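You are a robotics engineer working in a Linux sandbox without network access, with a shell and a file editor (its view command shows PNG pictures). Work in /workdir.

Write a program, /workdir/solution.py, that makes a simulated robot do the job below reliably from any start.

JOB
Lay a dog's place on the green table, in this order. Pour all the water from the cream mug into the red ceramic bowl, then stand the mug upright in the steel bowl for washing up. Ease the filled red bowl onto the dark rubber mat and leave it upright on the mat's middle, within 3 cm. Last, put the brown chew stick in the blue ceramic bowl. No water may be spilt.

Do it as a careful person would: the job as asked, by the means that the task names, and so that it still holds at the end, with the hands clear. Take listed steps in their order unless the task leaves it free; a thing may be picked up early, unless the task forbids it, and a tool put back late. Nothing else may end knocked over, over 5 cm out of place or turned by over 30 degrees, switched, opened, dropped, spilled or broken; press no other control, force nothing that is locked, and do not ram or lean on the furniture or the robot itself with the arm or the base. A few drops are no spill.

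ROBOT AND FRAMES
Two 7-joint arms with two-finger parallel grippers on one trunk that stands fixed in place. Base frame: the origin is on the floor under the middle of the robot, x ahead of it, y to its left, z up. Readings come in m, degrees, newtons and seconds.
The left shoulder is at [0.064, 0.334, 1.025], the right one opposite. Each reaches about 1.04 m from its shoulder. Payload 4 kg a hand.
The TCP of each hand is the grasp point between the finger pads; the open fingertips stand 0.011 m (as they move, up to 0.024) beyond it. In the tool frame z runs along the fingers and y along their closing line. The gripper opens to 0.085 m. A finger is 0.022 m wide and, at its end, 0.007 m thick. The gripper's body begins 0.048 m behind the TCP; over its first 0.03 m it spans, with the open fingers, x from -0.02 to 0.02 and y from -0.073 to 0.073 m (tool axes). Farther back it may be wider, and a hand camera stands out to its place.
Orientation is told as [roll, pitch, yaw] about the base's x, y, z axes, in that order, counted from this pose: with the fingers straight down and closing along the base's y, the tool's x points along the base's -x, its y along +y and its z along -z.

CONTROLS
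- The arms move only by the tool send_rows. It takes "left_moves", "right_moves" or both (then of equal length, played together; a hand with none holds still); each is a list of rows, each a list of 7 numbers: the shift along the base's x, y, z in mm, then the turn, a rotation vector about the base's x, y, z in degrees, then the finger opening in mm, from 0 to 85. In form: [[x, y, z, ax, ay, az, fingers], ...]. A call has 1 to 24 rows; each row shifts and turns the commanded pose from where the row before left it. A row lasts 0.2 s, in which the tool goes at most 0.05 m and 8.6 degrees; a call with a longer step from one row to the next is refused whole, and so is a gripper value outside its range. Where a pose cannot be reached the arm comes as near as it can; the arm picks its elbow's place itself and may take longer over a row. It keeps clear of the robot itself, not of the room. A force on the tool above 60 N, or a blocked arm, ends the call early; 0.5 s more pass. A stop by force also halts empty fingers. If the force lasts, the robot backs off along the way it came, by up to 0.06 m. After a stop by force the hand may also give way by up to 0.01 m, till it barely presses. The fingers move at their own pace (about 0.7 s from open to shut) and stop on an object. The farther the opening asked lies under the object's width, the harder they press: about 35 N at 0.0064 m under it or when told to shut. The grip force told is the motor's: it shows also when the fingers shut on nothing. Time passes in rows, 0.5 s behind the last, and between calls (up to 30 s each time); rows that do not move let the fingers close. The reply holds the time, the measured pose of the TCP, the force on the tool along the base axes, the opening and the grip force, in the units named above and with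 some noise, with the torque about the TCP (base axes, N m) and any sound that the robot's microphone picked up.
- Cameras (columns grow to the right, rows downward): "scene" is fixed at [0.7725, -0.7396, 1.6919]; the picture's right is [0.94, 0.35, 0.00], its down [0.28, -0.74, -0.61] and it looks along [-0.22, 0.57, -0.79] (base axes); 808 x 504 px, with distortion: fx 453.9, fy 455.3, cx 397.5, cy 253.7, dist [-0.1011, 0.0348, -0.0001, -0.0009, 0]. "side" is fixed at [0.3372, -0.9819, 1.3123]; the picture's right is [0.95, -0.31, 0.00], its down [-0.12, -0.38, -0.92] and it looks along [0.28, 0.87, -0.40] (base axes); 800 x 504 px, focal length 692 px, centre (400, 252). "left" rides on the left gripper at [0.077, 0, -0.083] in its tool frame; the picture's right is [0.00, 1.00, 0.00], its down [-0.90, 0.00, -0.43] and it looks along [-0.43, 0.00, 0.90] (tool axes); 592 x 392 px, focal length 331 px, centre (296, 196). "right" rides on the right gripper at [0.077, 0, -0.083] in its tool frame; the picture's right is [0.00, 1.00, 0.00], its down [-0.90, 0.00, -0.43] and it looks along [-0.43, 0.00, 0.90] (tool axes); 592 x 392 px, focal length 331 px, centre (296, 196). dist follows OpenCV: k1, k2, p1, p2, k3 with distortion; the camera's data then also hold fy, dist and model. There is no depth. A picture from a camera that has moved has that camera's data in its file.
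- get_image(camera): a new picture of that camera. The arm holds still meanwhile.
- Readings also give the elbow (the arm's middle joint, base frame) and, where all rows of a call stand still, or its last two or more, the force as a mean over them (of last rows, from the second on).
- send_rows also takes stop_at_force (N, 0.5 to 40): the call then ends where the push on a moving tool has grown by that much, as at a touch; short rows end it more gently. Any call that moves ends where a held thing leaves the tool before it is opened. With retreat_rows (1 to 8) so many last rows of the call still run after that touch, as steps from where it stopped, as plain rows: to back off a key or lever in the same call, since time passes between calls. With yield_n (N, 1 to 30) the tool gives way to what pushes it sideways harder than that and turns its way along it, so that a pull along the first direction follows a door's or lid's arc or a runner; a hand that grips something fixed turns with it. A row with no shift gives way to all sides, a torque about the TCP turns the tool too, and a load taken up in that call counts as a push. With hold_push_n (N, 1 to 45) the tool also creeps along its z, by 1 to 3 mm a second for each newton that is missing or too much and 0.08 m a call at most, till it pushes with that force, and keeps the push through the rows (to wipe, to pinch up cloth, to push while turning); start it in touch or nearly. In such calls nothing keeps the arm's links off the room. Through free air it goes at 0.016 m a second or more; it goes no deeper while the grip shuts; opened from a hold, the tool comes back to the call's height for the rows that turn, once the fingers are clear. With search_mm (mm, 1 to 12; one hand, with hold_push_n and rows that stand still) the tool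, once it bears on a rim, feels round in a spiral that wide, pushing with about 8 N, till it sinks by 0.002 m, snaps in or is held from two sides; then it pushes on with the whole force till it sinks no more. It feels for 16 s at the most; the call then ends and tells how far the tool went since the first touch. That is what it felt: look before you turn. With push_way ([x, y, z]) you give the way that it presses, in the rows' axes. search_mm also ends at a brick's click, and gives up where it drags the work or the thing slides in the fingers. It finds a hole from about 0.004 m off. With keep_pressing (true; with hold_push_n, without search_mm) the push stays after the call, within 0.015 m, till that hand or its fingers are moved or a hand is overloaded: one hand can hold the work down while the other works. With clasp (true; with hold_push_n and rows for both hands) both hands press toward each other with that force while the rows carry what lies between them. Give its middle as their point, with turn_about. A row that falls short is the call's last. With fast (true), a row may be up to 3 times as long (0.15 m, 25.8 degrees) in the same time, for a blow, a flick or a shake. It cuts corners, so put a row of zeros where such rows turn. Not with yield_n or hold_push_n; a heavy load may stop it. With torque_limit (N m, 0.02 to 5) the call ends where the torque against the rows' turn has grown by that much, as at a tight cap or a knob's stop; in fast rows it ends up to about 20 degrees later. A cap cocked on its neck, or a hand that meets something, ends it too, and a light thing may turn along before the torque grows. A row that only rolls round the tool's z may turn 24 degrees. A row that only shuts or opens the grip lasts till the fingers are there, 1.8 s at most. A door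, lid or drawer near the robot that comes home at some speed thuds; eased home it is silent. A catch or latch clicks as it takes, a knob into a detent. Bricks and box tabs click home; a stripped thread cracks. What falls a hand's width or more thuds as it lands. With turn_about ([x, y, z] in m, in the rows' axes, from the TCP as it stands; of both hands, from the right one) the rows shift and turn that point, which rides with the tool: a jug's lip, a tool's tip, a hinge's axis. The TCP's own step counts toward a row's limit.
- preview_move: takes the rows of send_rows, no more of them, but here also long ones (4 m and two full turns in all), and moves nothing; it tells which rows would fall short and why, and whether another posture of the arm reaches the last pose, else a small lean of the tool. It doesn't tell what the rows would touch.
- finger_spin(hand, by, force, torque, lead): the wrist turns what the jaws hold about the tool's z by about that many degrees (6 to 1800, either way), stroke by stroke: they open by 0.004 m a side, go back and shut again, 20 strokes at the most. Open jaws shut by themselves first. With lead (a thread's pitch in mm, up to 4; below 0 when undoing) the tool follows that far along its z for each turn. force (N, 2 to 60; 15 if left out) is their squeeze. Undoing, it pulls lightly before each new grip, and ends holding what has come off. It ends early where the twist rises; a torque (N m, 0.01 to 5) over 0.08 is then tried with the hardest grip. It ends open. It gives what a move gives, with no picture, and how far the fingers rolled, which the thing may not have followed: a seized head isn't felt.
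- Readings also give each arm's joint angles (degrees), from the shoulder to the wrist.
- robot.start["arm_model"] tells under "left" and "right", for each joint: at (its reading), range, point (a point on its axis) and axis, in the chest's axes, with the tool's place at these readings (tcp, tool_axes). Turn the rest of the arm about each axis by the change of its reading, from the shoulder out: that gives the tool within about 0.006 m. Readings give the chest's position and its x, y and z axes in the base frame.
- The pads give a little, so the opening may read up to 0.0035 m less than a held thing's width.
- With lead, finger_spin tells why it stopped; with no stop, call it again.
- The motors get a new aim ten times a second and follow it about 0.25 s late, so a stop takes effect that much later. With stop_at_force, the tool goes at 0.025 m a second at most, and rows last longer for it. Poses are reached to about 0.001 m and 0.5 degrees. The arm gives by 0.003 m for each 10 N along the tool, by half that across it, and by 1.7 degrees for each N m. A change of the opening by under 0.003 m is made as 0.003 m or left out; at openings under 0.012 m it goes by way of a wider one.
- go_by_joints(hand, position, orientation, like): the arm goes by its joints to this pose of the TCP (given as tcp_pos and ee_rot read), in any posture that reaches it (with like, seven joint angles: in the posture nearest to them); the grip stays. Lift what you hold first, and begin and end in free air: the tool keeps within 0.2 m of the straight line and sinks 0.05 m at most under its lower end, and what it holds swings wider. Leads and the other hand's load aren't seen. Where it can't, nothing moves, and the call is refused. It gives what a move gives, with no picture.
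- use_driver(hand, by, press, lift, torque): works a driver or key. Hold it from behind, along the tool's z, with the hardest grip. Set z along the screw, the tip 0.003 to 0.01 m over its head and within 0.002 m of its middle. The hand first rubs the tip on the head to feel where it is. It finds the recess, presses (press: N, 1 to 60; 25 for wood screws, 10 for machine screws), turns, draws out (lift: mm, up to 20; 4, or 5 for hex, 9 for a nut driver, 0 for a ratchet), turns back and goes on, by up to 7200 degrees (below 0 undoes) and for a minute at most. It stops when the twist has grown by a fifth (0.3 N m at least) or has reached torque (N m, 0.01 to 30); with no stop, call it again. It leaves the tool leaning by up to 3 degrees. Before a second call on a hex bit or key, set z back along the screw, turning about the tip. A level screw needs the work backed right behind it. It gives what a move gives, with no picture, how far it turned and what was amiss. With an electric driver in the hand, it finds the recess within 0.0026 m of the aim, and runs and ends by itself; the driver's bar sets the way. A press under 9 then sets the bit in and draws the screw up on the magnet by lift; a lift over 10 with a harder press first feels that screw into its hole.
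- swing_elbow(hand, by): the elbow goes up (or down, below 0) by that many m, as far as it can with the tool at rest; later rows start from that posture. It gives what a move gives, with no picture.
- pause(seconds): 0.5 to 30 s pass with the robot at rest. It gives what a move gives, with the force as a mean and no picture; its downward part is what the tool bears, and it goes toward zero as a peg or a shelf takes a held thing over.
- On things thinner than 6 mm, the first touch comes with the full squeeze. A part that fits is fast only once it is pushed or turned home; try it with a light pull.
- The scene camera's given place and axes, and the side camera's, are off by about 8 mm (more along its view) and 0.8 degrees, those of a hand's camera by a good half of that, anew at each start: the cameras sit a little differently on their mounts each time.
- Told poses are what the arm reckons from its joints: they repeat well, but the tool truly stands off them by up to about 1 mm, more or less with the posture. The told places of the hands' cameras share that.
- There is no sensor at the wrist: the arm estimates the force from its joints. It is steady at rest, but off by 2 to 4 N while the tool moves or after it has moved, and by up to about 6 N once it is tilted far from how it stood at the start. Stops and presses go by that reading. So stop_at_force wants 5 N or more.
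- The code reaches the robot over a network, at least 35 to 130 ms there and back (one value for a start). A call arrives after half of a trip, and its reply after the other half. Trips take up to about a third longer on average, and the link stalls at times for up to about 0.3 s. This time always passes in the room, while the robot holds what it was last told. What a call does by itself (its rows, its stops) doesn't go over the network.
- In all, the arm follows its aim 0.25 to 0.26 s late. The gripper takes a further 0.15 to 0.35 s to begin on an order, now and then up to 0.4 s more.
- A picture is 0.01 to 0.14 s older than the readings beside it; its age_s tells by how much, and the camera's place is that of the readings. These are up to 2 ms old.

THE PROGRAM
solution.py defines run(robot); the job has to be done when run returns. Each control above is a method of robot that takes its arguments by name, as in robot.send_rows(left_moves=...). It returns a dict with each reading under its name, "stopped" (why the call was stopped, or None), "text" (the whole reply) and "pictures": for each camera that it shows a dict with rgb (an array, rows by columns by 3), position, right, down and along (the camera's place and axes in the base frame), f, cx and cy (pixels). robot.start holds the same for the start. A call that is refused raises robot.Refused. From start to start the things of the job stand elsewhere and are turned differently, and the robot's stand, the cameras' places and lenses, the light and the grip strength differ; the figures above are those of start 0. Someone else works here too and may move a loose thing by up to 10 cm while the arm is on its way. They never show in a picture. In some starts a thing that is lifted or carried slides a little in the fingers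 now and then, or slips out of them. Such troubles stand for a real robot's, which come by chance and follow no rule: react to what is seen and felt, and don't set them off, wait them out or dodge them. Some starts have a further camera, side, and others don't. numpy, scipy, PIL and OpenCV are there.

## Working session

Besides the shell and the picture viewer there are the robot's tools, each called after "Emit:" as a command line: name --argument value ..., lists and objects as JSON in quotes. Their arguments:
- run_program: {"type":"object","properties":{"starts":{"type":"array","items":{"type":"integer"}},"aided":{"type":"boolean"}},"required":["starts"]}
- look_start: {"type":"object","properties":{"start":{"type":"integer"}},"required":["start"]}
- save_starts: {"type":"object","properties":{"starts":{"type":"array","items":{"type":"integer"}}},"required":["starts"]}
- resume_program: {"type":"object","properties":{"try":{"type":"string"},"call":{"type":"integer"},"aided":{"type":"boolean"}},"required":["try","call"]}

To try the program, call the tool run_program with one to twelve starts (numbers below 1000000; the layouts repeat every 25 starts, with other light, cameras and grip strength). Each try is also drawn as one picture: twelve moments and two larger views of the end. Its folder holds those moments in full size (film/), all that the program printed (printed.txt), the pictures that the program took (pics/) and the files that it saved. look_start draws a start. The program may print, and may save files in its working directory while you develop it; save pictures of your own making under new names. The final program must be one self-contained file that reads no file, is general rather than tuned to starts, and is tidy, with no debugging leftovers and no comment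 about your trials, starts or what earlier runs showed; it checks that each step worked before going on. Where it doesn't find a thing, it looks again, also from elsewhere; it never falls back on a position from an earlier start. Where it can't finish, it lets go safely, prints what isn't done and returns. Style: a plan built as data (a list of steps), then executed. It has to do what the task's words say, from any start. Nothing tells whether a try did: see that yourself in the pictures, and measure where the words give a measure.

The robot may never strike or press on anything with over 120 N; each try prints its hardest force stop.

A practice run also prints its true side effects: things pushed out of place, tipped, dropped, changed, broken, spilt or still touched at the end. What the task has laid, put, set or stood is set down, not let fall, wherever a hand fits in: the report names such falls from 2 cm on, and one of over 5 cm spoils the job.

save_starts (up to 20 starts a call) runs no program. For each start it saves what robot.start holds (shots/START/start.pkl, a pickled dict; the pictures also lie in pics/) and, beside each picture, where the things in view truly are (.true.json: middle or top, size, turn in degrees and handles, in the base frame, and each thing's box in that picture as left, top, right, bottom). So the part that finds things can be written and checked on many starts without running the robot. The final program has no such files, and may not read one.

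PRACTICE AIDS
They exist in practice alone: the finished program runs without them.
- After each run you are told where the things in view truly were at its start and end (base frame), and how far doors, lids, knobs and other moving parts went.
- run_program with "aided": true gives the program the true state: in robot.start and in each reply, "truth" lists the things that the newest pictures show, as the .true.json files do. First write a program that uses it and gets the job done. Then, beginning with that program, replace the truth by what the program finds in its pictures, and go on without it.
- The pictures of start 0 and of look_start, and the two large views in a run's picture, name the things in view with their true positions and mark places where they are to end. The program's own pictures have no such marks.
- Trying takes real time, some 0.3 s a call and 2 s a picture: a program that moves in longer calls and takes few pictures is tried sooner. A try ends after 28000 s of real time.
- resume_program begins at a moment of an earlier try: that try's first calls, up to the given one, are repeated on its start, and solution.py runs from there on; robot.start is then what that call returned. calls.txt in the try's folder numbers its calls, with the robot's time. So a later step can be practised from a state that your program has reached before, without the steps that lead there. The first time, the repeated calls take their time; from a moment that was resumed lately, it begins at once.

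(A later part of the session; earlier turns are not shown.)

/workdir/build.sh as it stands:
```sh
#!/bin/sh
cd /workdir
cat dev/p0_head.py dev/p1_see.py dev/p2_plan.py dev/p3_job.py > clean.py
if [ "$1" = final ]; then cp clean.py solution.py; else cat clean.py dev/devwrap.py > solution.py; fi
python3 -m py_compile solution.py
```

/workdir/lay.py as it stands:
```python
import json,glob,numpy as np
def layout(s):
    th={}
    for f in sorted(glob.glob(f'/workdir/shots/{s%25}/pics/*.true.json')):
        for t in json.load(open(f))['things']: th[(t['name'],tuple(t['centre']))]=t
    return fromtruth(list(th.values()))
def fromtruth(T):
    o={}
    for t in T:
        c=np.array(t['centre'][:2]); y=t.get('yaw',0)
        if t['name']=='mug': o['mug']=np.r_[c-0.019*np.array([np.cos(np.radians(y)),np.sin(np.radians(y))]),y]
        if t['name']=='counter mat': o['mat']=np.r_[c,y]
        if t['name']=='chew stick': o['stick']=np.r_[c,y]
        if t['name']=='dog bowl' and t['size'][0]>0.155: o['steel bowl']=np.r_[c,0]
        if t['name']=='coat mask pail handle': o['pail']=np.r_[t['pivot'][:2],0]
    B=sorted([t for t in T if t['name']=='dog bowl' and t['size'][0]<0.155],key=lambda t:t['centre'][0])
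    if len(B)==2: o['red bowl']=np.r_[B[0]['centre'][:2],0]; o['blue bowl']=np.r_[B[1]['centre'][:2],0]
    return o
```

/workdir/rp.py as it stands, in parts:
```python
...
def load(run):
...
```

Emit:
run_program --starts '[30000,30002,30004,30005,30007,30016,30023,30001]'

```text
start 30000: the program ran to its end; ended at 353 s after 168 calls; force stops 0; side effects: none; picture: runs/033_start30000/film.png
truly, at the start (base frame, m): mug middle [0.488, -0.396, 0.847], turned -39.0 degrees; dog bowl middle [0.67, -0.305, 0.822], turned 180.0 degrees; dog bowl middle [0.78, -0.055, 0.824], turned 180.0 degrees; counter mat middle [0.56, -0.075, 0.801], turned -90.0 degrees; chew stick middle [0.912, -0.417, 0.807], turned -149.0 degrees; dog bowl middle [0.891, -0.257, 0.822], turned 70.0 degrees; coat mask pail handle middle [0.629, 0.12, 0.937], turned to 42.3 degrees (shut -100.0, open 100.0); coat mask pail middle [0.615, 0.155, 0.856], turned -158.0 degrees; coat balm pail handle middle [0.921, 0.109, 0.904], turned to 100.0 degrees (shut -100.0, open 100.0); bath front flap middle [0.378, -0.591, 0.801], turned to -0.0 degrees (shut 0.0, open 88.0)
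truly, at the end (base frame, m): mug middle [0.79, -0.054, 0.851], turned 14.0 degrees; dog bowl middle [0.563, -0.073, 0.824], turned -173.0 degrees; dog bowl middle [0.78, -0.055, 0.824], turned 180.0 degrees; counter mat middle [0.56, -0.075, 0.801], turned -90.0 degrees; chew stick middle [0.89, -0.258, 0.824], turned -149.0 degrees; dog bowl middle [0.89, -0.258, 0.822], turned 70.0 degrees; bath front flap middle [0.378, -0.591, 0.801], turned to -0.0 degrees (shut 0.0, open 88.0)
truly, parts that move: coat mask pail handle turns from -100 (shut) to 100 (open) degrees: 42.3 at the start, 42.3 to 42.3 on the way, 42.3 at the end; coat balm pail handle turns from -100 (shut) to 100 (open) degrees: 100 at the start, 100 to 100 on the way, 100 at the end; bath front flap turns from 0 (shut) to 88 (open) degrees: -0 at the start, -0 to -0 on the way, -0 at the end
[0] look  [13] pour  [39]   slide mug 3.2 mm 0.6 deg
[42] stand [44]   slide mug 3.3 mm 1.5 deg
[51] look  [64] ease  [79]   slide red bowl 3.5 mm 1.2 deg
[111]   slide red bowl 5.8 mm 1.6 deg
[117] look  [131] put t [154] look  [168] the d real 560 s, cpu 24 s, 273 MB

start 30002: the program ran to its end; ended at 329 s after 179 calls; force stops 0; side effects: none; picture: runs/033_start30002/film.png
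truly, at the start (base frame, m): mug middle [0.349, -0.208, 0.847], turned -180.0 degrees; dog bowl middle [0.535, -0.174, 0.822], turned 80.0 degrees; dog bowl middle [0.64, 0.14, 0.824], turned 180.0 degrees; counter mat middle [0.403, 0.086, 0.801], turned -95.0 degrees; chew stick middle [0.799, -0.218, 0.807], turned 36.0 degrees; dog bowl middle [0.71, -0.03, 0.822], turned 180.0 degrees; coat mask pail handle middle [0.489, 0.315, 0.937], turned to 42.3 degrees (shut -100.0, open 100.0)
truly, at the end (base frame, m): mug middle [0.631, 0.13, 0.851], turned -120.0 degrees; dog bowl middle [0.402, 0.084, 0.824], turned 85.0 degrees; dog bowl middle [0.64, 0.14, 0.824], turned 180.0 degrees; counter mat middle [0.403, 0.086, 0.801], turned -95.0 degrees; chew stick middle [0.71, -0.03, 0.825], turned 36.0 degrees; dog bowl middle [0.71, -0.03, 0.822], turned 180.0 degrees; coat mask pail handle middle [0.489, 0.315, 0.937], turned to 42.3 degrees (shut -100.0, open 100.0); shampoo bottle middle [0.09, -0.675, 0.876], turned 180.0 degrees; bath front flap middle [0.428, -0.591, 0.801], turned to -0.0 degrees (shut 0.0, open 88.0)
truly, parts that move: coat mask pail handle turns from -100 (shut) to 100 (open) degrees: 42.3 at the start, 42.3 to 42.3 on the way, 42.3 at the end; bath front flap turns from 0 (shut) to 88 (open) degrees: -0 at the start, -0 to -0 on the way, -0 at the end; coat balm pail handle turns from -100 (shut) to 100 (open) degrees: 100 at the start, 100 to 100 on the way, 100 at the end
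[0] look  [13] pour  [27]   slide mug 3.1 mm 0.1 deg
[43] stand [50]   slide mug 3.6 mm 0.5 deg
[55] look  [69] ease  [84]   slide red bowl 3.5 mm 1.1 deg
[104]   slide red bowl 4.3 mm 1.7 deg
[127] look  [141] put t [165] look  [179] the d real 504 s, cpu 27 s, 264 MB

start 30004: the program ran to its end; ended at 401 s after 200 calls; force stops 0; side effects: none; picture: runs/033_start30004/film.png
truly, at the start (base frame, m): mug middle [0.428, -0.062, 0.847], turned -90.0 degrees; dog bowl middle [0.591, -0.041, 0.822], turned -1.0 degrees; dog bowl middle [0.73, 0.186, 0.824], turned -180.0 degrees; counter mat middle [0.51, 0.166, 0.801], turned -90.0 degrees; chew stick middle [0.799, -0.157, 0.807], turned -102.0 degrees; dog bowl middle [0.8, 0.016, 0.822], turned -180.0 degrees; coat mask pail handle middle [0.579, 0.361, 0.937], turned to 42.3 degrees (shut -100.0, open 100.0)
truly, at the end (base frame, m): mug middle [0.72, 0.192, 0.851], turned 146.0 degrees; dog bowl middle [0.51, 0.166, 0.824], turned -1.0 degrees; dog bowl middle [0.73, 0.186, 0.824], turned -180.0 degrees; counter mat middle [0.51, 0.166, 0.801], turned -90.0 degrees; chew stick middle [0.8, 0.017, 0.824], turned -118.0 degrees; dog bowl middle [0.8, 0.017, 0.822], turned -180.0 degrees; coat mask pail handle middle [0.579, 0.361, 0.937], turned to 42.3 degrees (shut -100.0, open 100.0); bath front flap middle [0.328, -0.641, 0.801], turned to -0.0 degrees (shut 0.0, open 88.0)
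truly, parts that move: coat mask pail handle turns from -100 (shut) to 100 (open) degrees: 42.3 at the start, 42.3 to 42.3 on the way, 42.3 at the end; bath front flap turns from 0 (shut) to 88 (open) degrees: -0 at the start, -0 to -0 on the way, -0 at the end; coat balm pail handle turns from -100 (shut) to 100 (open) degrees: 100 at the start, 100 to 100 on the way, 100 at the end
[0] look  [13] pour  [28]   stop: stopped in row 6 (left hand): the held thing left the tool; the commanded pose is now the measured one
[28]   setback: stopped in row 6 (left hand): the held thing left the tool; the commanded pose is now the measured one
[28] look  [43] pour  [74] stand [83] look  [96] ease  [148] look  [162] put t [177]   slide stick 3.4 mm 4.0 deg
[186] look  [200] the d real 603 s, cpu 35 s, 268 MB

start 30005: the program ran to its end; ended at 331 s after 169 calls; force stops 0; side effects: none; picture: runs/033_start30005/film.png
truly, at the start (base frame, m): mug middle [0.432, -0.045, 0.847], turned -115.0 degrees; dog bowl middle [0.62, 0.034, 0.822], turned 180.0 degrees; dog bowl middle [0.73, 0.284, 0.824], turned 180.0 degrees; counter mat middle [0.51, 0.264, 0.801], turned -90.0 degrees; chew stick middle [0.788, -0.035, 0.807], turned 54.0 degrees; dog bowl middle [0.8, 0.114, 0.822], turned 180.0 degrees
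truly, at the end (base frame, m): mug middle [0.73, 0.27, 0.851], turned -93.0 degrees; dog bowl middle [0.512, 0.265, 0.824], turned -175.0 degrees; dog bowl middle [0.73, 0.284, 0.824], turned 180.0 degrees; counter mat middle [0.51, 0.264, 0.801], turned -90.0 degrees; chew stick middle [0.798, 0.115, 0.825], turned 39.0 degrees; dog bowl middle [0.8, 0.114, 0.822], turned 180.0 degrees; coat mask pail handle middle [0.579, 0.459, 0.937], turned to 42.3 degrees (shut -100.0, open 100.0); bath front flap middle [0.328, -0.591, 0.801], turned to -0.0 degrees (shut 0.0, open 88.0)
truly, parts that move: bath front flap turns from 0 (shut) to 88 (open) degrees: -0 at the start, -0 to -0 on the way, -0 at the end; coat mask pail handle turns from -100 (shut) to 100 (open) degrees: 42.3 at the start, 42.3 to 42.3 on the way, 42.3 at the end; coat balm pail handle turns from -100 (shut) to 100 (open) degrees: 100 at the start, 100 to 100 on the way, 100 at the end
[0] look  [13] pour  [42] stand [44]   slide mug 2.3 mm 7.3 deg
[53] look  [66] ease  [81]   slide red bowl 4.4 mm 1.2 deg
[118] look  [132] put t [147]   slide stick 5.4 mm 1.0 deg
[155] look  [169] the d real 535 s, cpu 29 s, 277 MB

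start 30007: the program ran to its end; ended at 406 s after 201 calls; force stops 0; side effects: none; picture: runs/033_start30007/film.png
truly, at the start (base frame, m): mug middle [0.441, -0.283, 0.847], turned 15.0 degrees; dog bowl middle [0.62, -0.186, 0.822], turned 180.0 degrees; dog bowl middle [0.702, 0.062, 0.824], turned -94.0 degrees; counter mat middle [0.51, 0.044, 0.801], turned -90.0 degrees; chew stick middle [0.82, -0.254, 0.807], turned -167.0 degrees; dog bowl middle [0.862, -0.127, 0.822], turned 8.0 degrees; coat mask pail handle middle [0.579, 0.239, 0.937], turned to 42.3 degrees (shut -100.0, open 100.0); coat mask pail middle [0.565, 0.274, 0.856], turned -158.0 degrees; bath front flap middle [0.328, -0.591, 0.801], turned to -0.0 degrees (shut 0.0, open 88.0)
truly, at the end (base frame, m): mug middle [0.712, 0.069, 0.851], turned 37.0 degrees; dog bowl middle [0.512, 0.047, 0.824], turned -175.0 degrees; dog bowl middle [0.702, 0.062, 0.824], turned -94.0 degrees; counter mat middle [0.51, 0.044, 0.801], turned -90.0 degrees; chew stick middle [0.861, -0.125, 0.824], turned -167.0 degrees; dog bowl middle [0.862, -0.127, 0.822], turned 8.0 degrees; bath front flap middle [0.328, -0.591, 0.801], turned to -0.0 degrees (shut 0.0, open 88.0)
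truly, parts that move: coat mask pail handle turns from -100 (shut) to 100 (open) degrees: 42.3 at the start, 42.3 to 42.3 on the way, 42.3 at the end; bath front flap turns from 0 (shut) to 88 (open) degrees: -0 at the start, -0 to -0 on the way, -0 at the end; coat balm pail handle turns from -100 (shut) to 100 (open) degrees: 100 at the start, 100 to 100 on the way, 100 at the end
[0] look  [13] pour  [30]   stop: stopped in row 9 (left hand): the held thing left the tool; the commanded pose is now the measured one
[30]   setback: stopped in row 9 (left hand): the held thing left the tool; the commanded pose is now the measured one
[30] look  [45] pour  [74] stand [76]   slide mug 3.8 mm 2.0 deg
[83] look  [96] ease  [111]   slide red bowl 7.5 mm 1.5 deg
[150] look  [164] put t [187] look  [201] the d real 639 s, cpu 33 s, 259 MB

start 30016: the program ran to its end; ended at 346 s after 173 calls; force stops 0; side effects: none; picture: runs/033_start30016/film.png
truly, at the start (base frame, m): mug middle [0.441, -0.126, 0.847], turned -106.0 degrees; dog bowl middle [0.596, -0.06, 0.822], turned -180.0 degrees; dog bowl middle [0.706, 0.19, 0.824], turned -180.0 degrees; counter mat middle [0.486, 0.17, 0.801], turned -90.0 degrees; chew stick middle [0.765, -0.185, 0.807], turned 92.0 degrees; dog bowl middle [0.798, -0.006, 0.822], turned -80.0 degrees; coat mask pail handle middle [0.555, 0.365, 0.937], turned to 42.3 degrees (shut -100.0, open 100.0)
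truly, at the end (base frame, m): mug middle [0.72, 0.183, 0.851], turned -34.0 degrees; dog bowl middle [0.485, 0.169, 0.824], turned 177.0 degrees; dog bowl middle [0.706, 0.19, 0.824], turned 180.0 degrees; counter mat middle [0.486, 0.17, 0.801], turned -90.0 degrees; chew stick middle [0.798, -0.007, 0.824], turned 167.0 degrees; dog bowl middle [0.798, -0.006, 0.822], turned -80.0 degrees; shampoo bottle middle [0.14, -0.625, 0.876], turned -180.0 degrees; coat mask pail handle middle [0.555, 0.365, 0.937], turned to 42.3 degrees (shut -100.0, open 100.0); bath salts box middle [0.1, -0.715, 0.873], turned -180.0 degrees
truly, parts that move: coat mask pail handle turns from -100 (shut) to 100 (open) degrees: 42.3 at the start, 42.3 to 42.3 on the way, 42.3 at the end; coat balm pail handle turns from -100 (shut) to 100 (open) degrees: 100 at the start, 100 to 100 on the way, 100 at the end; bath front flap turns from 0 (shut) to 88 (open) degrees: -0 at the start, -0 to -0 on the way, -0 at the end
[0] look  [13] pour  [40]   slide mug 3.1 mm 0.2 deg
[42]   slide mug 4.1 mm 0.4 deg
[43] stand [54] look  [67] ease  [121] look  [135] put t [159] look  [173] the d real 526 s, cpu 30 s, 260 MB

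start 30023: the program ran to its end; ended at 354 s after 170 calls; force stops 0; side effects: none; picture: runs/033_start30023/film.png
truly, at the start (base frame, m): mug middle [0.523, -0.33, 0.847], turned -180.0 degrees; dog bowl middle [0.67, -0.212, 0.822], turned 180.0 degrees; dog bowl middle [0.78, 0.038, 0.824], turned 180.0 degrees; counter mat middle [0.56, 0.018, 0.801], turned -90.0 degrees; chew stick middle [0.883, -0.288, 0.807], turned 53.0 degrees; dog bowl middle [0.85, -0.132, 0.822], turned 180.0 degrees; coat mask pail handle middle [0.629, 0.213, 0.937], turned to 42.3 degrees (shut -100.0, open 100.0); coat mask pail middle [0.615, 0.248, 0.856], turned -158.0 degrees
truly, at the end (base frame, m): mug middle [0.769, 0.038, 0.851], turned -180.0 degrees; dog bowl middle [0.561, 0.018, 0.824], turned 180.0 degrees; dog bowl middle [0.78, 0.038, 0.824], turned 180.0 degrees; counter mat middle [0.56, 0.018, 0.801], turned -90.0 degrees; chew stick middle [0.85, -0.132, 0.824], turned 53.0 degrees; dog bowl middle [0.85, -0.132, 0.822], turned 180.0 degrees; bath front flap middle [0.378, -0.591, 0.801], turned to -0.0 degrees (shut 0.0, open 88.0)
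truly, parts that move: coat mask pail handle turns from -100 (shut) to 100 (open) degrees: 42.3 at the start, 42.3 to 42.3 on the way, 42.3 at the end; bath front flap turns from 0 (shut) to 88 (open) degrees: -0 at the start, -0 to -0 on the way, -0 at the end; coat balm pail handle turns from -100 (shut) to 100 (open) degrees: 100 at the start, 100 to 100 on the way, 100 at the end
[0] look  [13] pour  [42] stand [51] look  [65] ease  [119] look  [133] put t [156] look  [170] the d real 559 s, cpu 27 s, 273 MB

start 30001: the program ran to its end; ended at 360 s after 177 calls; force stops 0; side effects: none; picture: runs/033_start30001/film.png
truly, at the start (base frame, m): mug middle [0.406, -0.036, 0.847], turned -85.0 degrees; dog bowl middle [0.589, -0.088, 0.822], turned -56.0 degrees; dog bowl middle [0.705, 0.19, 0.824], turned 180.0 degrees; counter mat middle [0.485, 0.17, 0.801], turned -90.0 degrees; chew stick middle [0.832, -0.172, 0.807], turned 65.0 degrees; dog bowl middle [0.822, -0.014, 0.822], turned 96.0 degrees; coat mask pail handle middle [0.554, 0.365, 0.937], turned to 42.3 degrees (shut -100.0, open 100.0)
truly, at the end (base frame, m): mug middle [0.705, 0.175, 0.851], turned -85.0 degrees; dog bowl middle [0.487, 0.168, 0.824], turned -52.0 degrees; dog bowl middle [0.705, 0.19, 0.824], turned 180.0 degrees; counter mat middle [0.485, 0.17, 0.801], turned -90.0 degrees; chew stick middle [0.822, -0.014, 0.824], turned 66.0 degrees; dog bowl middle [0.822, -0.014, 0.822], turned 96.0 degrees; coat mask pail handle middle [0.554, 0.365, 0.937], turned to 42.3 degrees (shut -100.0, open 100.0); bath front flap middle [0.378, -0.541, 0.801], turned to -0.0 degrees (shut 0.0, open 88.0)
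truly, parts that move: coat mask pail handle turns from -100 (shut) to 100 (open) degrees: 42.3 at the start, 42.3 to 42.3 on the way, 42.3 at the end; bath front flap turns from 0 (shut) to 88 (open) degrees: -0 at the start, -0 to -0 on the way, -0 at the end; coat balm pail handle turns from -100 (shut) to 100 (open) degrees: 100 at the start, 100 to 100 on the way, 100 at the end
[0] look  [13] pour  [42] stand [54] look  [67] ease  [82]   slide red bowl 5.9 mm 0.9 deg
[125] look  [139] put t [163] look  [177] the d real 548 s, cpu 28 s, 261 MB
```

```bash
cd /workdir && cat rp.py | head -40; cat tr.py; grep -l "left the tool\|slipped out" runs/*/printed.txt | while read f; do echo $f; grep -B1 "setback.*\(left the tool\|slipped out\)" $f | cut -c1-150; done
```

```text
"""offline replay helpers"""
import pickle,glob,cv2,numpy as np,importlib.util,sys
from lay import fromtruth
def load(run):
    run=str(run)
    if '_' in run and 'start' not in run: a,b=run.split('_'); run=f'{int(a):03d}_start{b}'
    d=glob.glob(f'/workdir/runs/{int(run):03d}_*')[0] if run.isdigit() else '/workdir/runs/'+run
    f=open(d+'/log.pkl','rb'); L=[]
    while True:
        try: e=pickle.load(f)
        except Exception: return L
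        if isinstance(e,list): return e
        L.append(e)
def un(rep):
    r={k:v for k,v in rep.items() if k!='truth'}
    r['pictures']={c:{**{k:v for k,v in p.items() if k!='png'},'rgb':cv2.imdecode(p['png'],1)} for c,p in rep.get('pictures',{}).items()}
    return r
def mod(path='/workdir/clean.py'):
    spec=importlib.util.spec_from_file_location('m',path); m=importlib.util.module_from_spec(spec); sys.modules['m']=m; spec.loader.exec_module(m); return m
class End(BaseException): pass
class Fake:
    class Refused(Exception): pass
    def __init__(s,log,stop=None,hook=None): s.log=log; s.i=0; s.start=un(log[0][2]); s.stop=stop or len(log)-1; s.hook=hook
    def __getattr__(s,name):
        def f(**kw):
            if s.hook: s.hook(s.i)
            if s.i>=s.stop: raise End('end of log')
            s.i+=1; n,k,r=s.log[s.i]
            if n!=name or k.get('camera')!=kw.get('camera'): raise End(f'mismatch at {s.i}: {n} {k.get("camera")} vs {name} {kw.get("camera")}')
            if 'refused' in r: raise s.Refused(r['refused'])
            return un(r)
        return f
def things(rep):
    t=rep.get('truth'); 
    if t is None: return []
    return t
from rp import *
import os
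# usage: tr.py dir first last [thing]
L=load(sys.argv[1]); a,b=int(sys.argv[2]),int(sys.argv[3]); nm=sys.argv[4] if len(sys.argv)>4 else None
hand=None
for i in range(a,min(b+1,len(L))):
    n,k,r=L[i]
    if 'refused' in r: print(i,n,'REFUSED',r['refused'][:150]); continue
    if n=='get_image':
        T=[t for t in r.get('truth',[]) if nm and nm in t['name']]
        print(i,'img',k['camera'],[(t['centre'],t.get('yaw'),t.get('tilt'),t.get('foot_top_z')) for t in T]); continue
    hand='left' if 'left_moves' in k else 'right' if 'right_moves' in k else k.get('hand',hand) or 'right'
    rows=k.get(hand+'_moves')
    print(i,n[:4],hand[0],len(rows) if rows else '', 'ask %.0f'%rows[-1][6] if rows else '', 't%.0f'%r['t'],r[hand+'_tcp_pos'],r[hand+'_ee_rot'],'F',r[hand+'_wrist_force'],'w',r[hand+'_opening'],'g',r[hand+'_gripper_force'],(r['stopped'] or '')[:30],*[v for kk,v in r.items() if 'sound' in kk])
runs/015_start9/printed.txt
[0] look  [14] pour  [29]   stop: stopped in row 6 (left hand): the held thing left the tool; the commanded pose is now the measured one
[29]   setback: stopped in row 6 (left hand): the held thing left the tool; the commanded pose is now the measured one
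runs/016_start15/printed.txt
[32]   stop: stopped in row 5 (left hand): the held thing left the tool; the commanded pose is now the measured one
[32]   setback: stopped in row 5 (left hand): the held thing left the tool; the commanded pose is now the measured one
runs/019_start38/printed.txt
[149]   stop: stopped in row 5 (right hand): the held thing left the tool; the commanded pose is now the measured one
[149]   setback: stopped in row 5 (right hand): the held thing left the tool; the commanded pose is now the measured one
runs/021_start51/printed.txt
[130] look  [145] put t [161]   stop: stopped in row 5 (right hand): the held thing left the tool; the commanded pose is now the measured one
[161]   setback: stopped in row 5 (right hand): the held thing left the tool; the commanded pose is now the measured one
runs/022_start50/printed.txt
[0] look  [14] put t [33]   EMULATED drop of the stick
[35]   setback: the stick has slipped out of the fingers
runs/022_start51/printed.txt
[44] stand [53]   EMULATED drop of the mug
[55]   setback: the mug has slipped out of the fingers
runs/022_start52/printed.txt
[0] look  [14] put t [34]   EMULATED drop of the stick
[36]   setback: the stick has slipped out of the fingers
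runs/022_start53/printed.txt
[48]   EMULATED drop of the mug
[50]   setback: the mug has slipped out of the fingers
runs/022_start54/printed.txt
[54]   stop: stopped in row 5 (right hand): the held thing left the tool; the commanded pose is now the measured one
[54]   setback: stopped in row 5 (right hand): the held thing left the tool; the commanded pose is now the measured one
--
[91]   EMULATED drop of the stick
[93]   setback: the stick has slipped out of the fingers
runs/022_start55/printed.txt
[43] stand [49]   EMULATED drop of the mug
[51]   setback: the mug has slipped out of the fingers
runs/022_start56/printed.txt
[0] look  [14] put t [33]   EMULATED drop of the stick
[35]   setback: the stick has slipped out of the fingers
runs/022_start57/printed.txt
[52]   EMULATED drop of the mug
[54]   setback: the mug has slipped out of the fingers
runs/029_start20818/printed.txt
pour the water into the red bowl
  setback: stopped in row 6 (left hand): the held thing left the tool; the commanded pose is now the measured one
runs/029_start21022/printed.txt
pour the water into the red bowl
  setback: stopped in row 7 (right hand): the held thing left the tool; the commanded pose is now the measured one
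runs/033_start30004/printed.txt
[0] look  [13] pour  [28]   stop: stopped in row 6 (left hand): the held thing left the tool; the commanded pose is now the measured one
[28]   setback: stopped in row 6 (left hand): the held thing left the tool; the commanded pose is now the measured one
runs/033_start30007/printed.txt
[0] look  [13] pour  [30]   stop: stopped in row 9 (left hand): the held thing left the tool; the commanded pose is now the measured one
[30]   setback: stopped in row 9 (left hand): the held thing left the tool; the commanded pose is now the measured one
```

```bash
cd /workdir && python3 tr.py 33_30004 22 31 | cut -c1-220; echo; python3 tr.py 33_30007 22 33 | cut -c1-220; python3 - <<'EOF'
from rp import *
for t,i in (('33_30004',28),('33_30007',30)):
    L=load(t); print(L[i][2]['text'][:900]); print(np.round(np.array([v for k,v in L[i][1].items() if 'moves' in k][0]),1))
EOF
python3 tr.py 33_30004 52 60 | cut -c1-200; python3 tr.py 33_30007 54 62 | cut -c1-200
```

```text
22 img left []
23 send l 6 ask 85 t67 [0.4286, -0.043, 0.8731] [-0.4, 44.8, 83.6] F [2.6, -0.7, 2.5] w 0.0853 g 0.1 
24 img left []
25 send l 1 ask 0 t69 [0.4286, -0.0428, 0.8732] [-0.5, 44.8, 83.6] F [2.6, -0.6, 2.4] w 0.0783 g 32.9 
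26 send l 9 ask 0 t71 [0.4281, -0.0425, 0.8896] [-0.5, 44.8, 83.6] F [1.9, 0.0, -4.6] w 0.0783 g 32.2 
27 img left []
28 send l 6 ask 0 t73 [0.4282, -0.0431, 0.9369] [-0.6, 44.9, 83.6] F [2.3, -1.5, 0.1] w 0.0597 g 2.2 stopped in row 6 (left hand): 
29 send l 1 ask 85 t75 [0.428, -0.0433, 0.9368] [-0.6, 45.0, 83.7] F [2.2, -2.0, 1.0] w 0.0853 g 0.0 
30 send l 12 ask 85 t78 [0.4347, 0.027, 1.0079] [-0.7, 45.0, 83.6] F [3.3, 0.5, -0.3] w 0.0853 g 0.1 
31 send l 6 ask 85 t80 [0.434, 0.0267, 1.0901] [-0.7, 44.9, 83.6] F [3.1, -0.2, -0.6] w 0.0853 g 0.0 

22 img left []
23 send l 6 ask 85 t68 [0.423, -0.2877, 0.8732] [0.1, 45.0, 153.0] F [-0.8, -0.6, 0.7] w 0.0853 g 0.0 
24 img left []
25 send l 1 ask 0 t70 [0.4226, -0.2879, 0.8729] [0.0, 45.0, 152.9] F [-0.5, -0.3, -0.5] w 0.0792 g 22.1 
26 send l 9 ask 0 t72 [0.4231, -0.2878, 0.889] [0.0, 45.0, 152.9] F [-0.9, -0.8, -5.3] w 0.0792 g 21.6 
27 img left []
28 send l 6 ask 0 t75 [0.4229, -0.288, 0.9363] [0.0, 45.0, 152.9] F [-0.7, -1.8, -5.1] w 0.0792 g 21.8 
29 img left []
30 send l 16 ask 0 t78 [0.5167, -0.2032, 0.9363] [-0.1, 45.0, 164.1] F [0.2, -2.0, 0.3] w 0.0288 g 0.0 stopped in row 9 (left hand): 
31 send l 1 ask 85 t80 [0.5168, -0.2036, 0.9362] [-0.1, 45.0, 164.1] F [-0.4, -2.1, 2.3] w 0.0853 g 0.0 
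32 send l 12 ask 85 t82 [0.448, -0.1844, 1.0073] [-0.2, 45.0, 164.0] F [1.2, -2.3, -1.1] w 0.0853 g 0.0 
33 send l 6 ask 85 t84 [0.4481, -0.184, 1.0905] [-0.1, 45.0, 164.1] F [-0.8, -0.7, -0.7] w 0.0853 g 0.0 
t: 73.2
left_tcp_pos: [0.4282, -0.0431, 0.9369]
left_ee_rot: [-0.6, 44.9, 83.6]
left_wrist_force: [2.3, -1.5, 0.1]
left_moment: [0.33, 0.26, -0.08]
left_opening: 0.0597
left_gripper_force: 2.2
left_joint angles: [-21.6, 71.4, -92.8, 106.7, 60.7, 43.4, 15.9]
left_elbow: [0.4241, 0.4881, 1.1649]
right_tcp_pos: [0.3, -0.5197, 1.2201]
right_ee_rot: [0.0, 9.8, 180.0]
right_wrist_force: [0.3, -1.3, -0.8]
right_moment: [0.12, -0.23, 0.08]
right_opening: 0.0853
right_gripper_force: 0.1
right_joint angles: [-22.5, -6.0, 19.6, 80.7, -4.6, 97.7, 41.2]
right_elbow: [0.0189, -0.319, 1.443]
left joints allow a turn about the tool's z of: [170.0, -290.0]
chest position: [0.0, -0.0001, 1.025]
chest axes: [[1.0, 0.0, 0.0], [0.0, 1.0, 0.0], [0.0, 0.0, 1.0]]
stopped in row 6 (left hand): the held thing left the tool; the commanded pose is now the measured one
[[ 0.   0.   3.9  0.   0.   0.   0. ]
 [ 0.   0.   7.8  0.   0.   0.   0. ]
 [ 0.   0.  11.7  0.   0.   0.   0. ]
 [ 0.   0.  11.6  0.   0.   0.   0. ]
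 [ 0.   0.   7.8  0.   0.   0.   0. ]
 [ 0.   0.   3.9  0.   0.   0.   0. ]]
t: 77.5
left_tcp_pos: [0.5167, -0.2032, 0.9363]
left_ee_rot: [-0.1, 45.0, 164.1]
left_wrist_force: [0.2, -2.0, 0.3]
left_moment: [0.11, -0.04, 0.24]
left_opening: 0.0288
left_gripper_force: 0.0
left_joint angles: [43.9, 46.5, -33.5, 83.4, 82.7, 53.6, -100.2]
left_elbow: [0.2829, 0.1249, 1.317]
right_tcp_pos: [0.3007, -0.5146, 1.2199]
right_ee_rot: [-0.1, 10.0, 179.8]
right_wrist_force: [-1.9, 1.2, 1.0]
right_moment: [-0.14, -0.55, -0.11]
right_opening: 0.0853
right_gripper_force: 0.1
right_joint angles: [-24.8, -6.3, 17.0, 81.1, -4.9, 97.5, 40.6]
right_elbow: [0.017, -0.3162, 1.4431]
left joints allow a turn about the tool's z of: [270.0, -80.0]
chest position: [-0.0, 0.0001, 1.0247]
chest axes: [[1.0, 0.0, 0.0], [0.0, 1.0, -0.0001], [0.0, 0.0001, 1.0]]
stopped in row 9 (left hand): the held thing left the tool; the commanded pose is now the measured one
[[ 3.2  2.9 -0.  -0.   0.   0.4  0. ]
 [ 6.4  5.8 -0.   0.  -0.   0.8  0. ]
 [ 9.6  8.7 -0.   0.   0.   1.2  0. ]
 [12.8 11.5 -0.   0.  -0.   1.5  0. ]
 [12.8 11.5 -0.  -0.  -0.   1.5  0. ]
 [12.8 11.5 -0.  -0.  -0.   1.5  0. ]
 [12.8 11.5 -0.  -0.   0.   1.5  0. ]
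 [12.8 11.5 -0.  -0.  -0.   1.5  0. ]
 [12.8 11.5 -0.  -0.  -0.   1.5  0. ]
 [12.8 11.5 -0.  -0.  -0.   1.5  0. ]
 [12.8 11.5 -0.   0.   0.   1.5  0. ]
 [12.8 11.5 -0.  -0.   0.   1.5  0. ]
 [12.8 11.5 -0.   0.   0.   1.5  0. ]
 [ 9.6  8.7 -0.  -0.  -0.   1.2  0. ]
 [ 6.4  5.8 -0.  -0.  -0.   0.8  0. ]
 [ 3.2  2.9 -0.   0.   0.   0.4  0. ]]
52 img left []
53 send l 6 ask 85 t138 [0.4271, -0.0359, 0.8728] [0.0, 45.0, -144.2] F [-1.3, -0.8, -0.8] w 0.0853 g 0.1 
54 img left []
55 send l 1 ask 0 t140 [0.427, -0.0362, 0.873] [0.0, 45.0, -144.2] F [-0.9, -1.3, -0.5] w 0.0789 g 32.7 
56 send l 9 ask 0 t142 [0.4276, -0.0362, 0.8899] [0.0, 45.0, -144.2] F [-0.5, -0.9, -6.7] w 0.0789 g 32.9 
57 img left []
58 send l 6 ask 0 t144 [0.4269, -0.0365, 0.9361] [0.0, 45.0, -144.2] F [0.7, -1.1, -5.8] w 0.0789 g 31.9 
59 img left []
60 send l 15 ask 0 t148 [0.521, -0.0119, 0.9361] [0.2, 45.0, 166.2] F [1.6, -1.5, -5.9] w 0.0789 g 32.4 
54 img right []
55 send r 6 ask 85 t139 [0.4805, -0.239, 0.8723] [0.2, 45.4, -117.3] F [-0.9, -0.5, 3.3] w 0.0853 g 0.0 
56 img right []
57 send r 1 ask 0 t141 [0.4804, -0.2392, 0.8728] [0.4, 45.5, -117.2] F [-1.0, -1.1, 3.2] w 0.0777 g 21.8 
58 send r 9 ask 0 t144 [0.4807, -0.2389, 0.8897] [0.4, 45.4, -117.2] F [-0.5, 1.8, -1.7] w 0.0777 g 21.5 
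59 img right []
60 send r 6 ask 0 t146 [0.4802, -0.2394, 0.9357] [0.4, 45.4, -117.2] F [-0.8, 1.7, -0.2] w 0.0777 g 21.7 
61 img right []
62 send r 12 ask 0 t149 [0.6415, -0.2361, 0.9351] [0.7, 45.4, -116.7] F [-1.0, 2.1, 1.9] w 0.0777 g 21.8 
```

```bash
cd /workdir && ./build.sh final && cp solution.py old/final_v3.py && awk 'length>120' solution.py | wc -l; grep -n "open(\|pickle\|truth" solution.py; tail -5 solution.py
```

```text
0
        print("the dog's place is laid")
    except Exception as reason:     # whatever stops the job, nothing may be left in the hands
        let_go_safely(job)
        print(f"giving up: {reason}")
        print("not done: " + "; ".join(step.name for step in PLAN[1:] if not step.done(job)))
```

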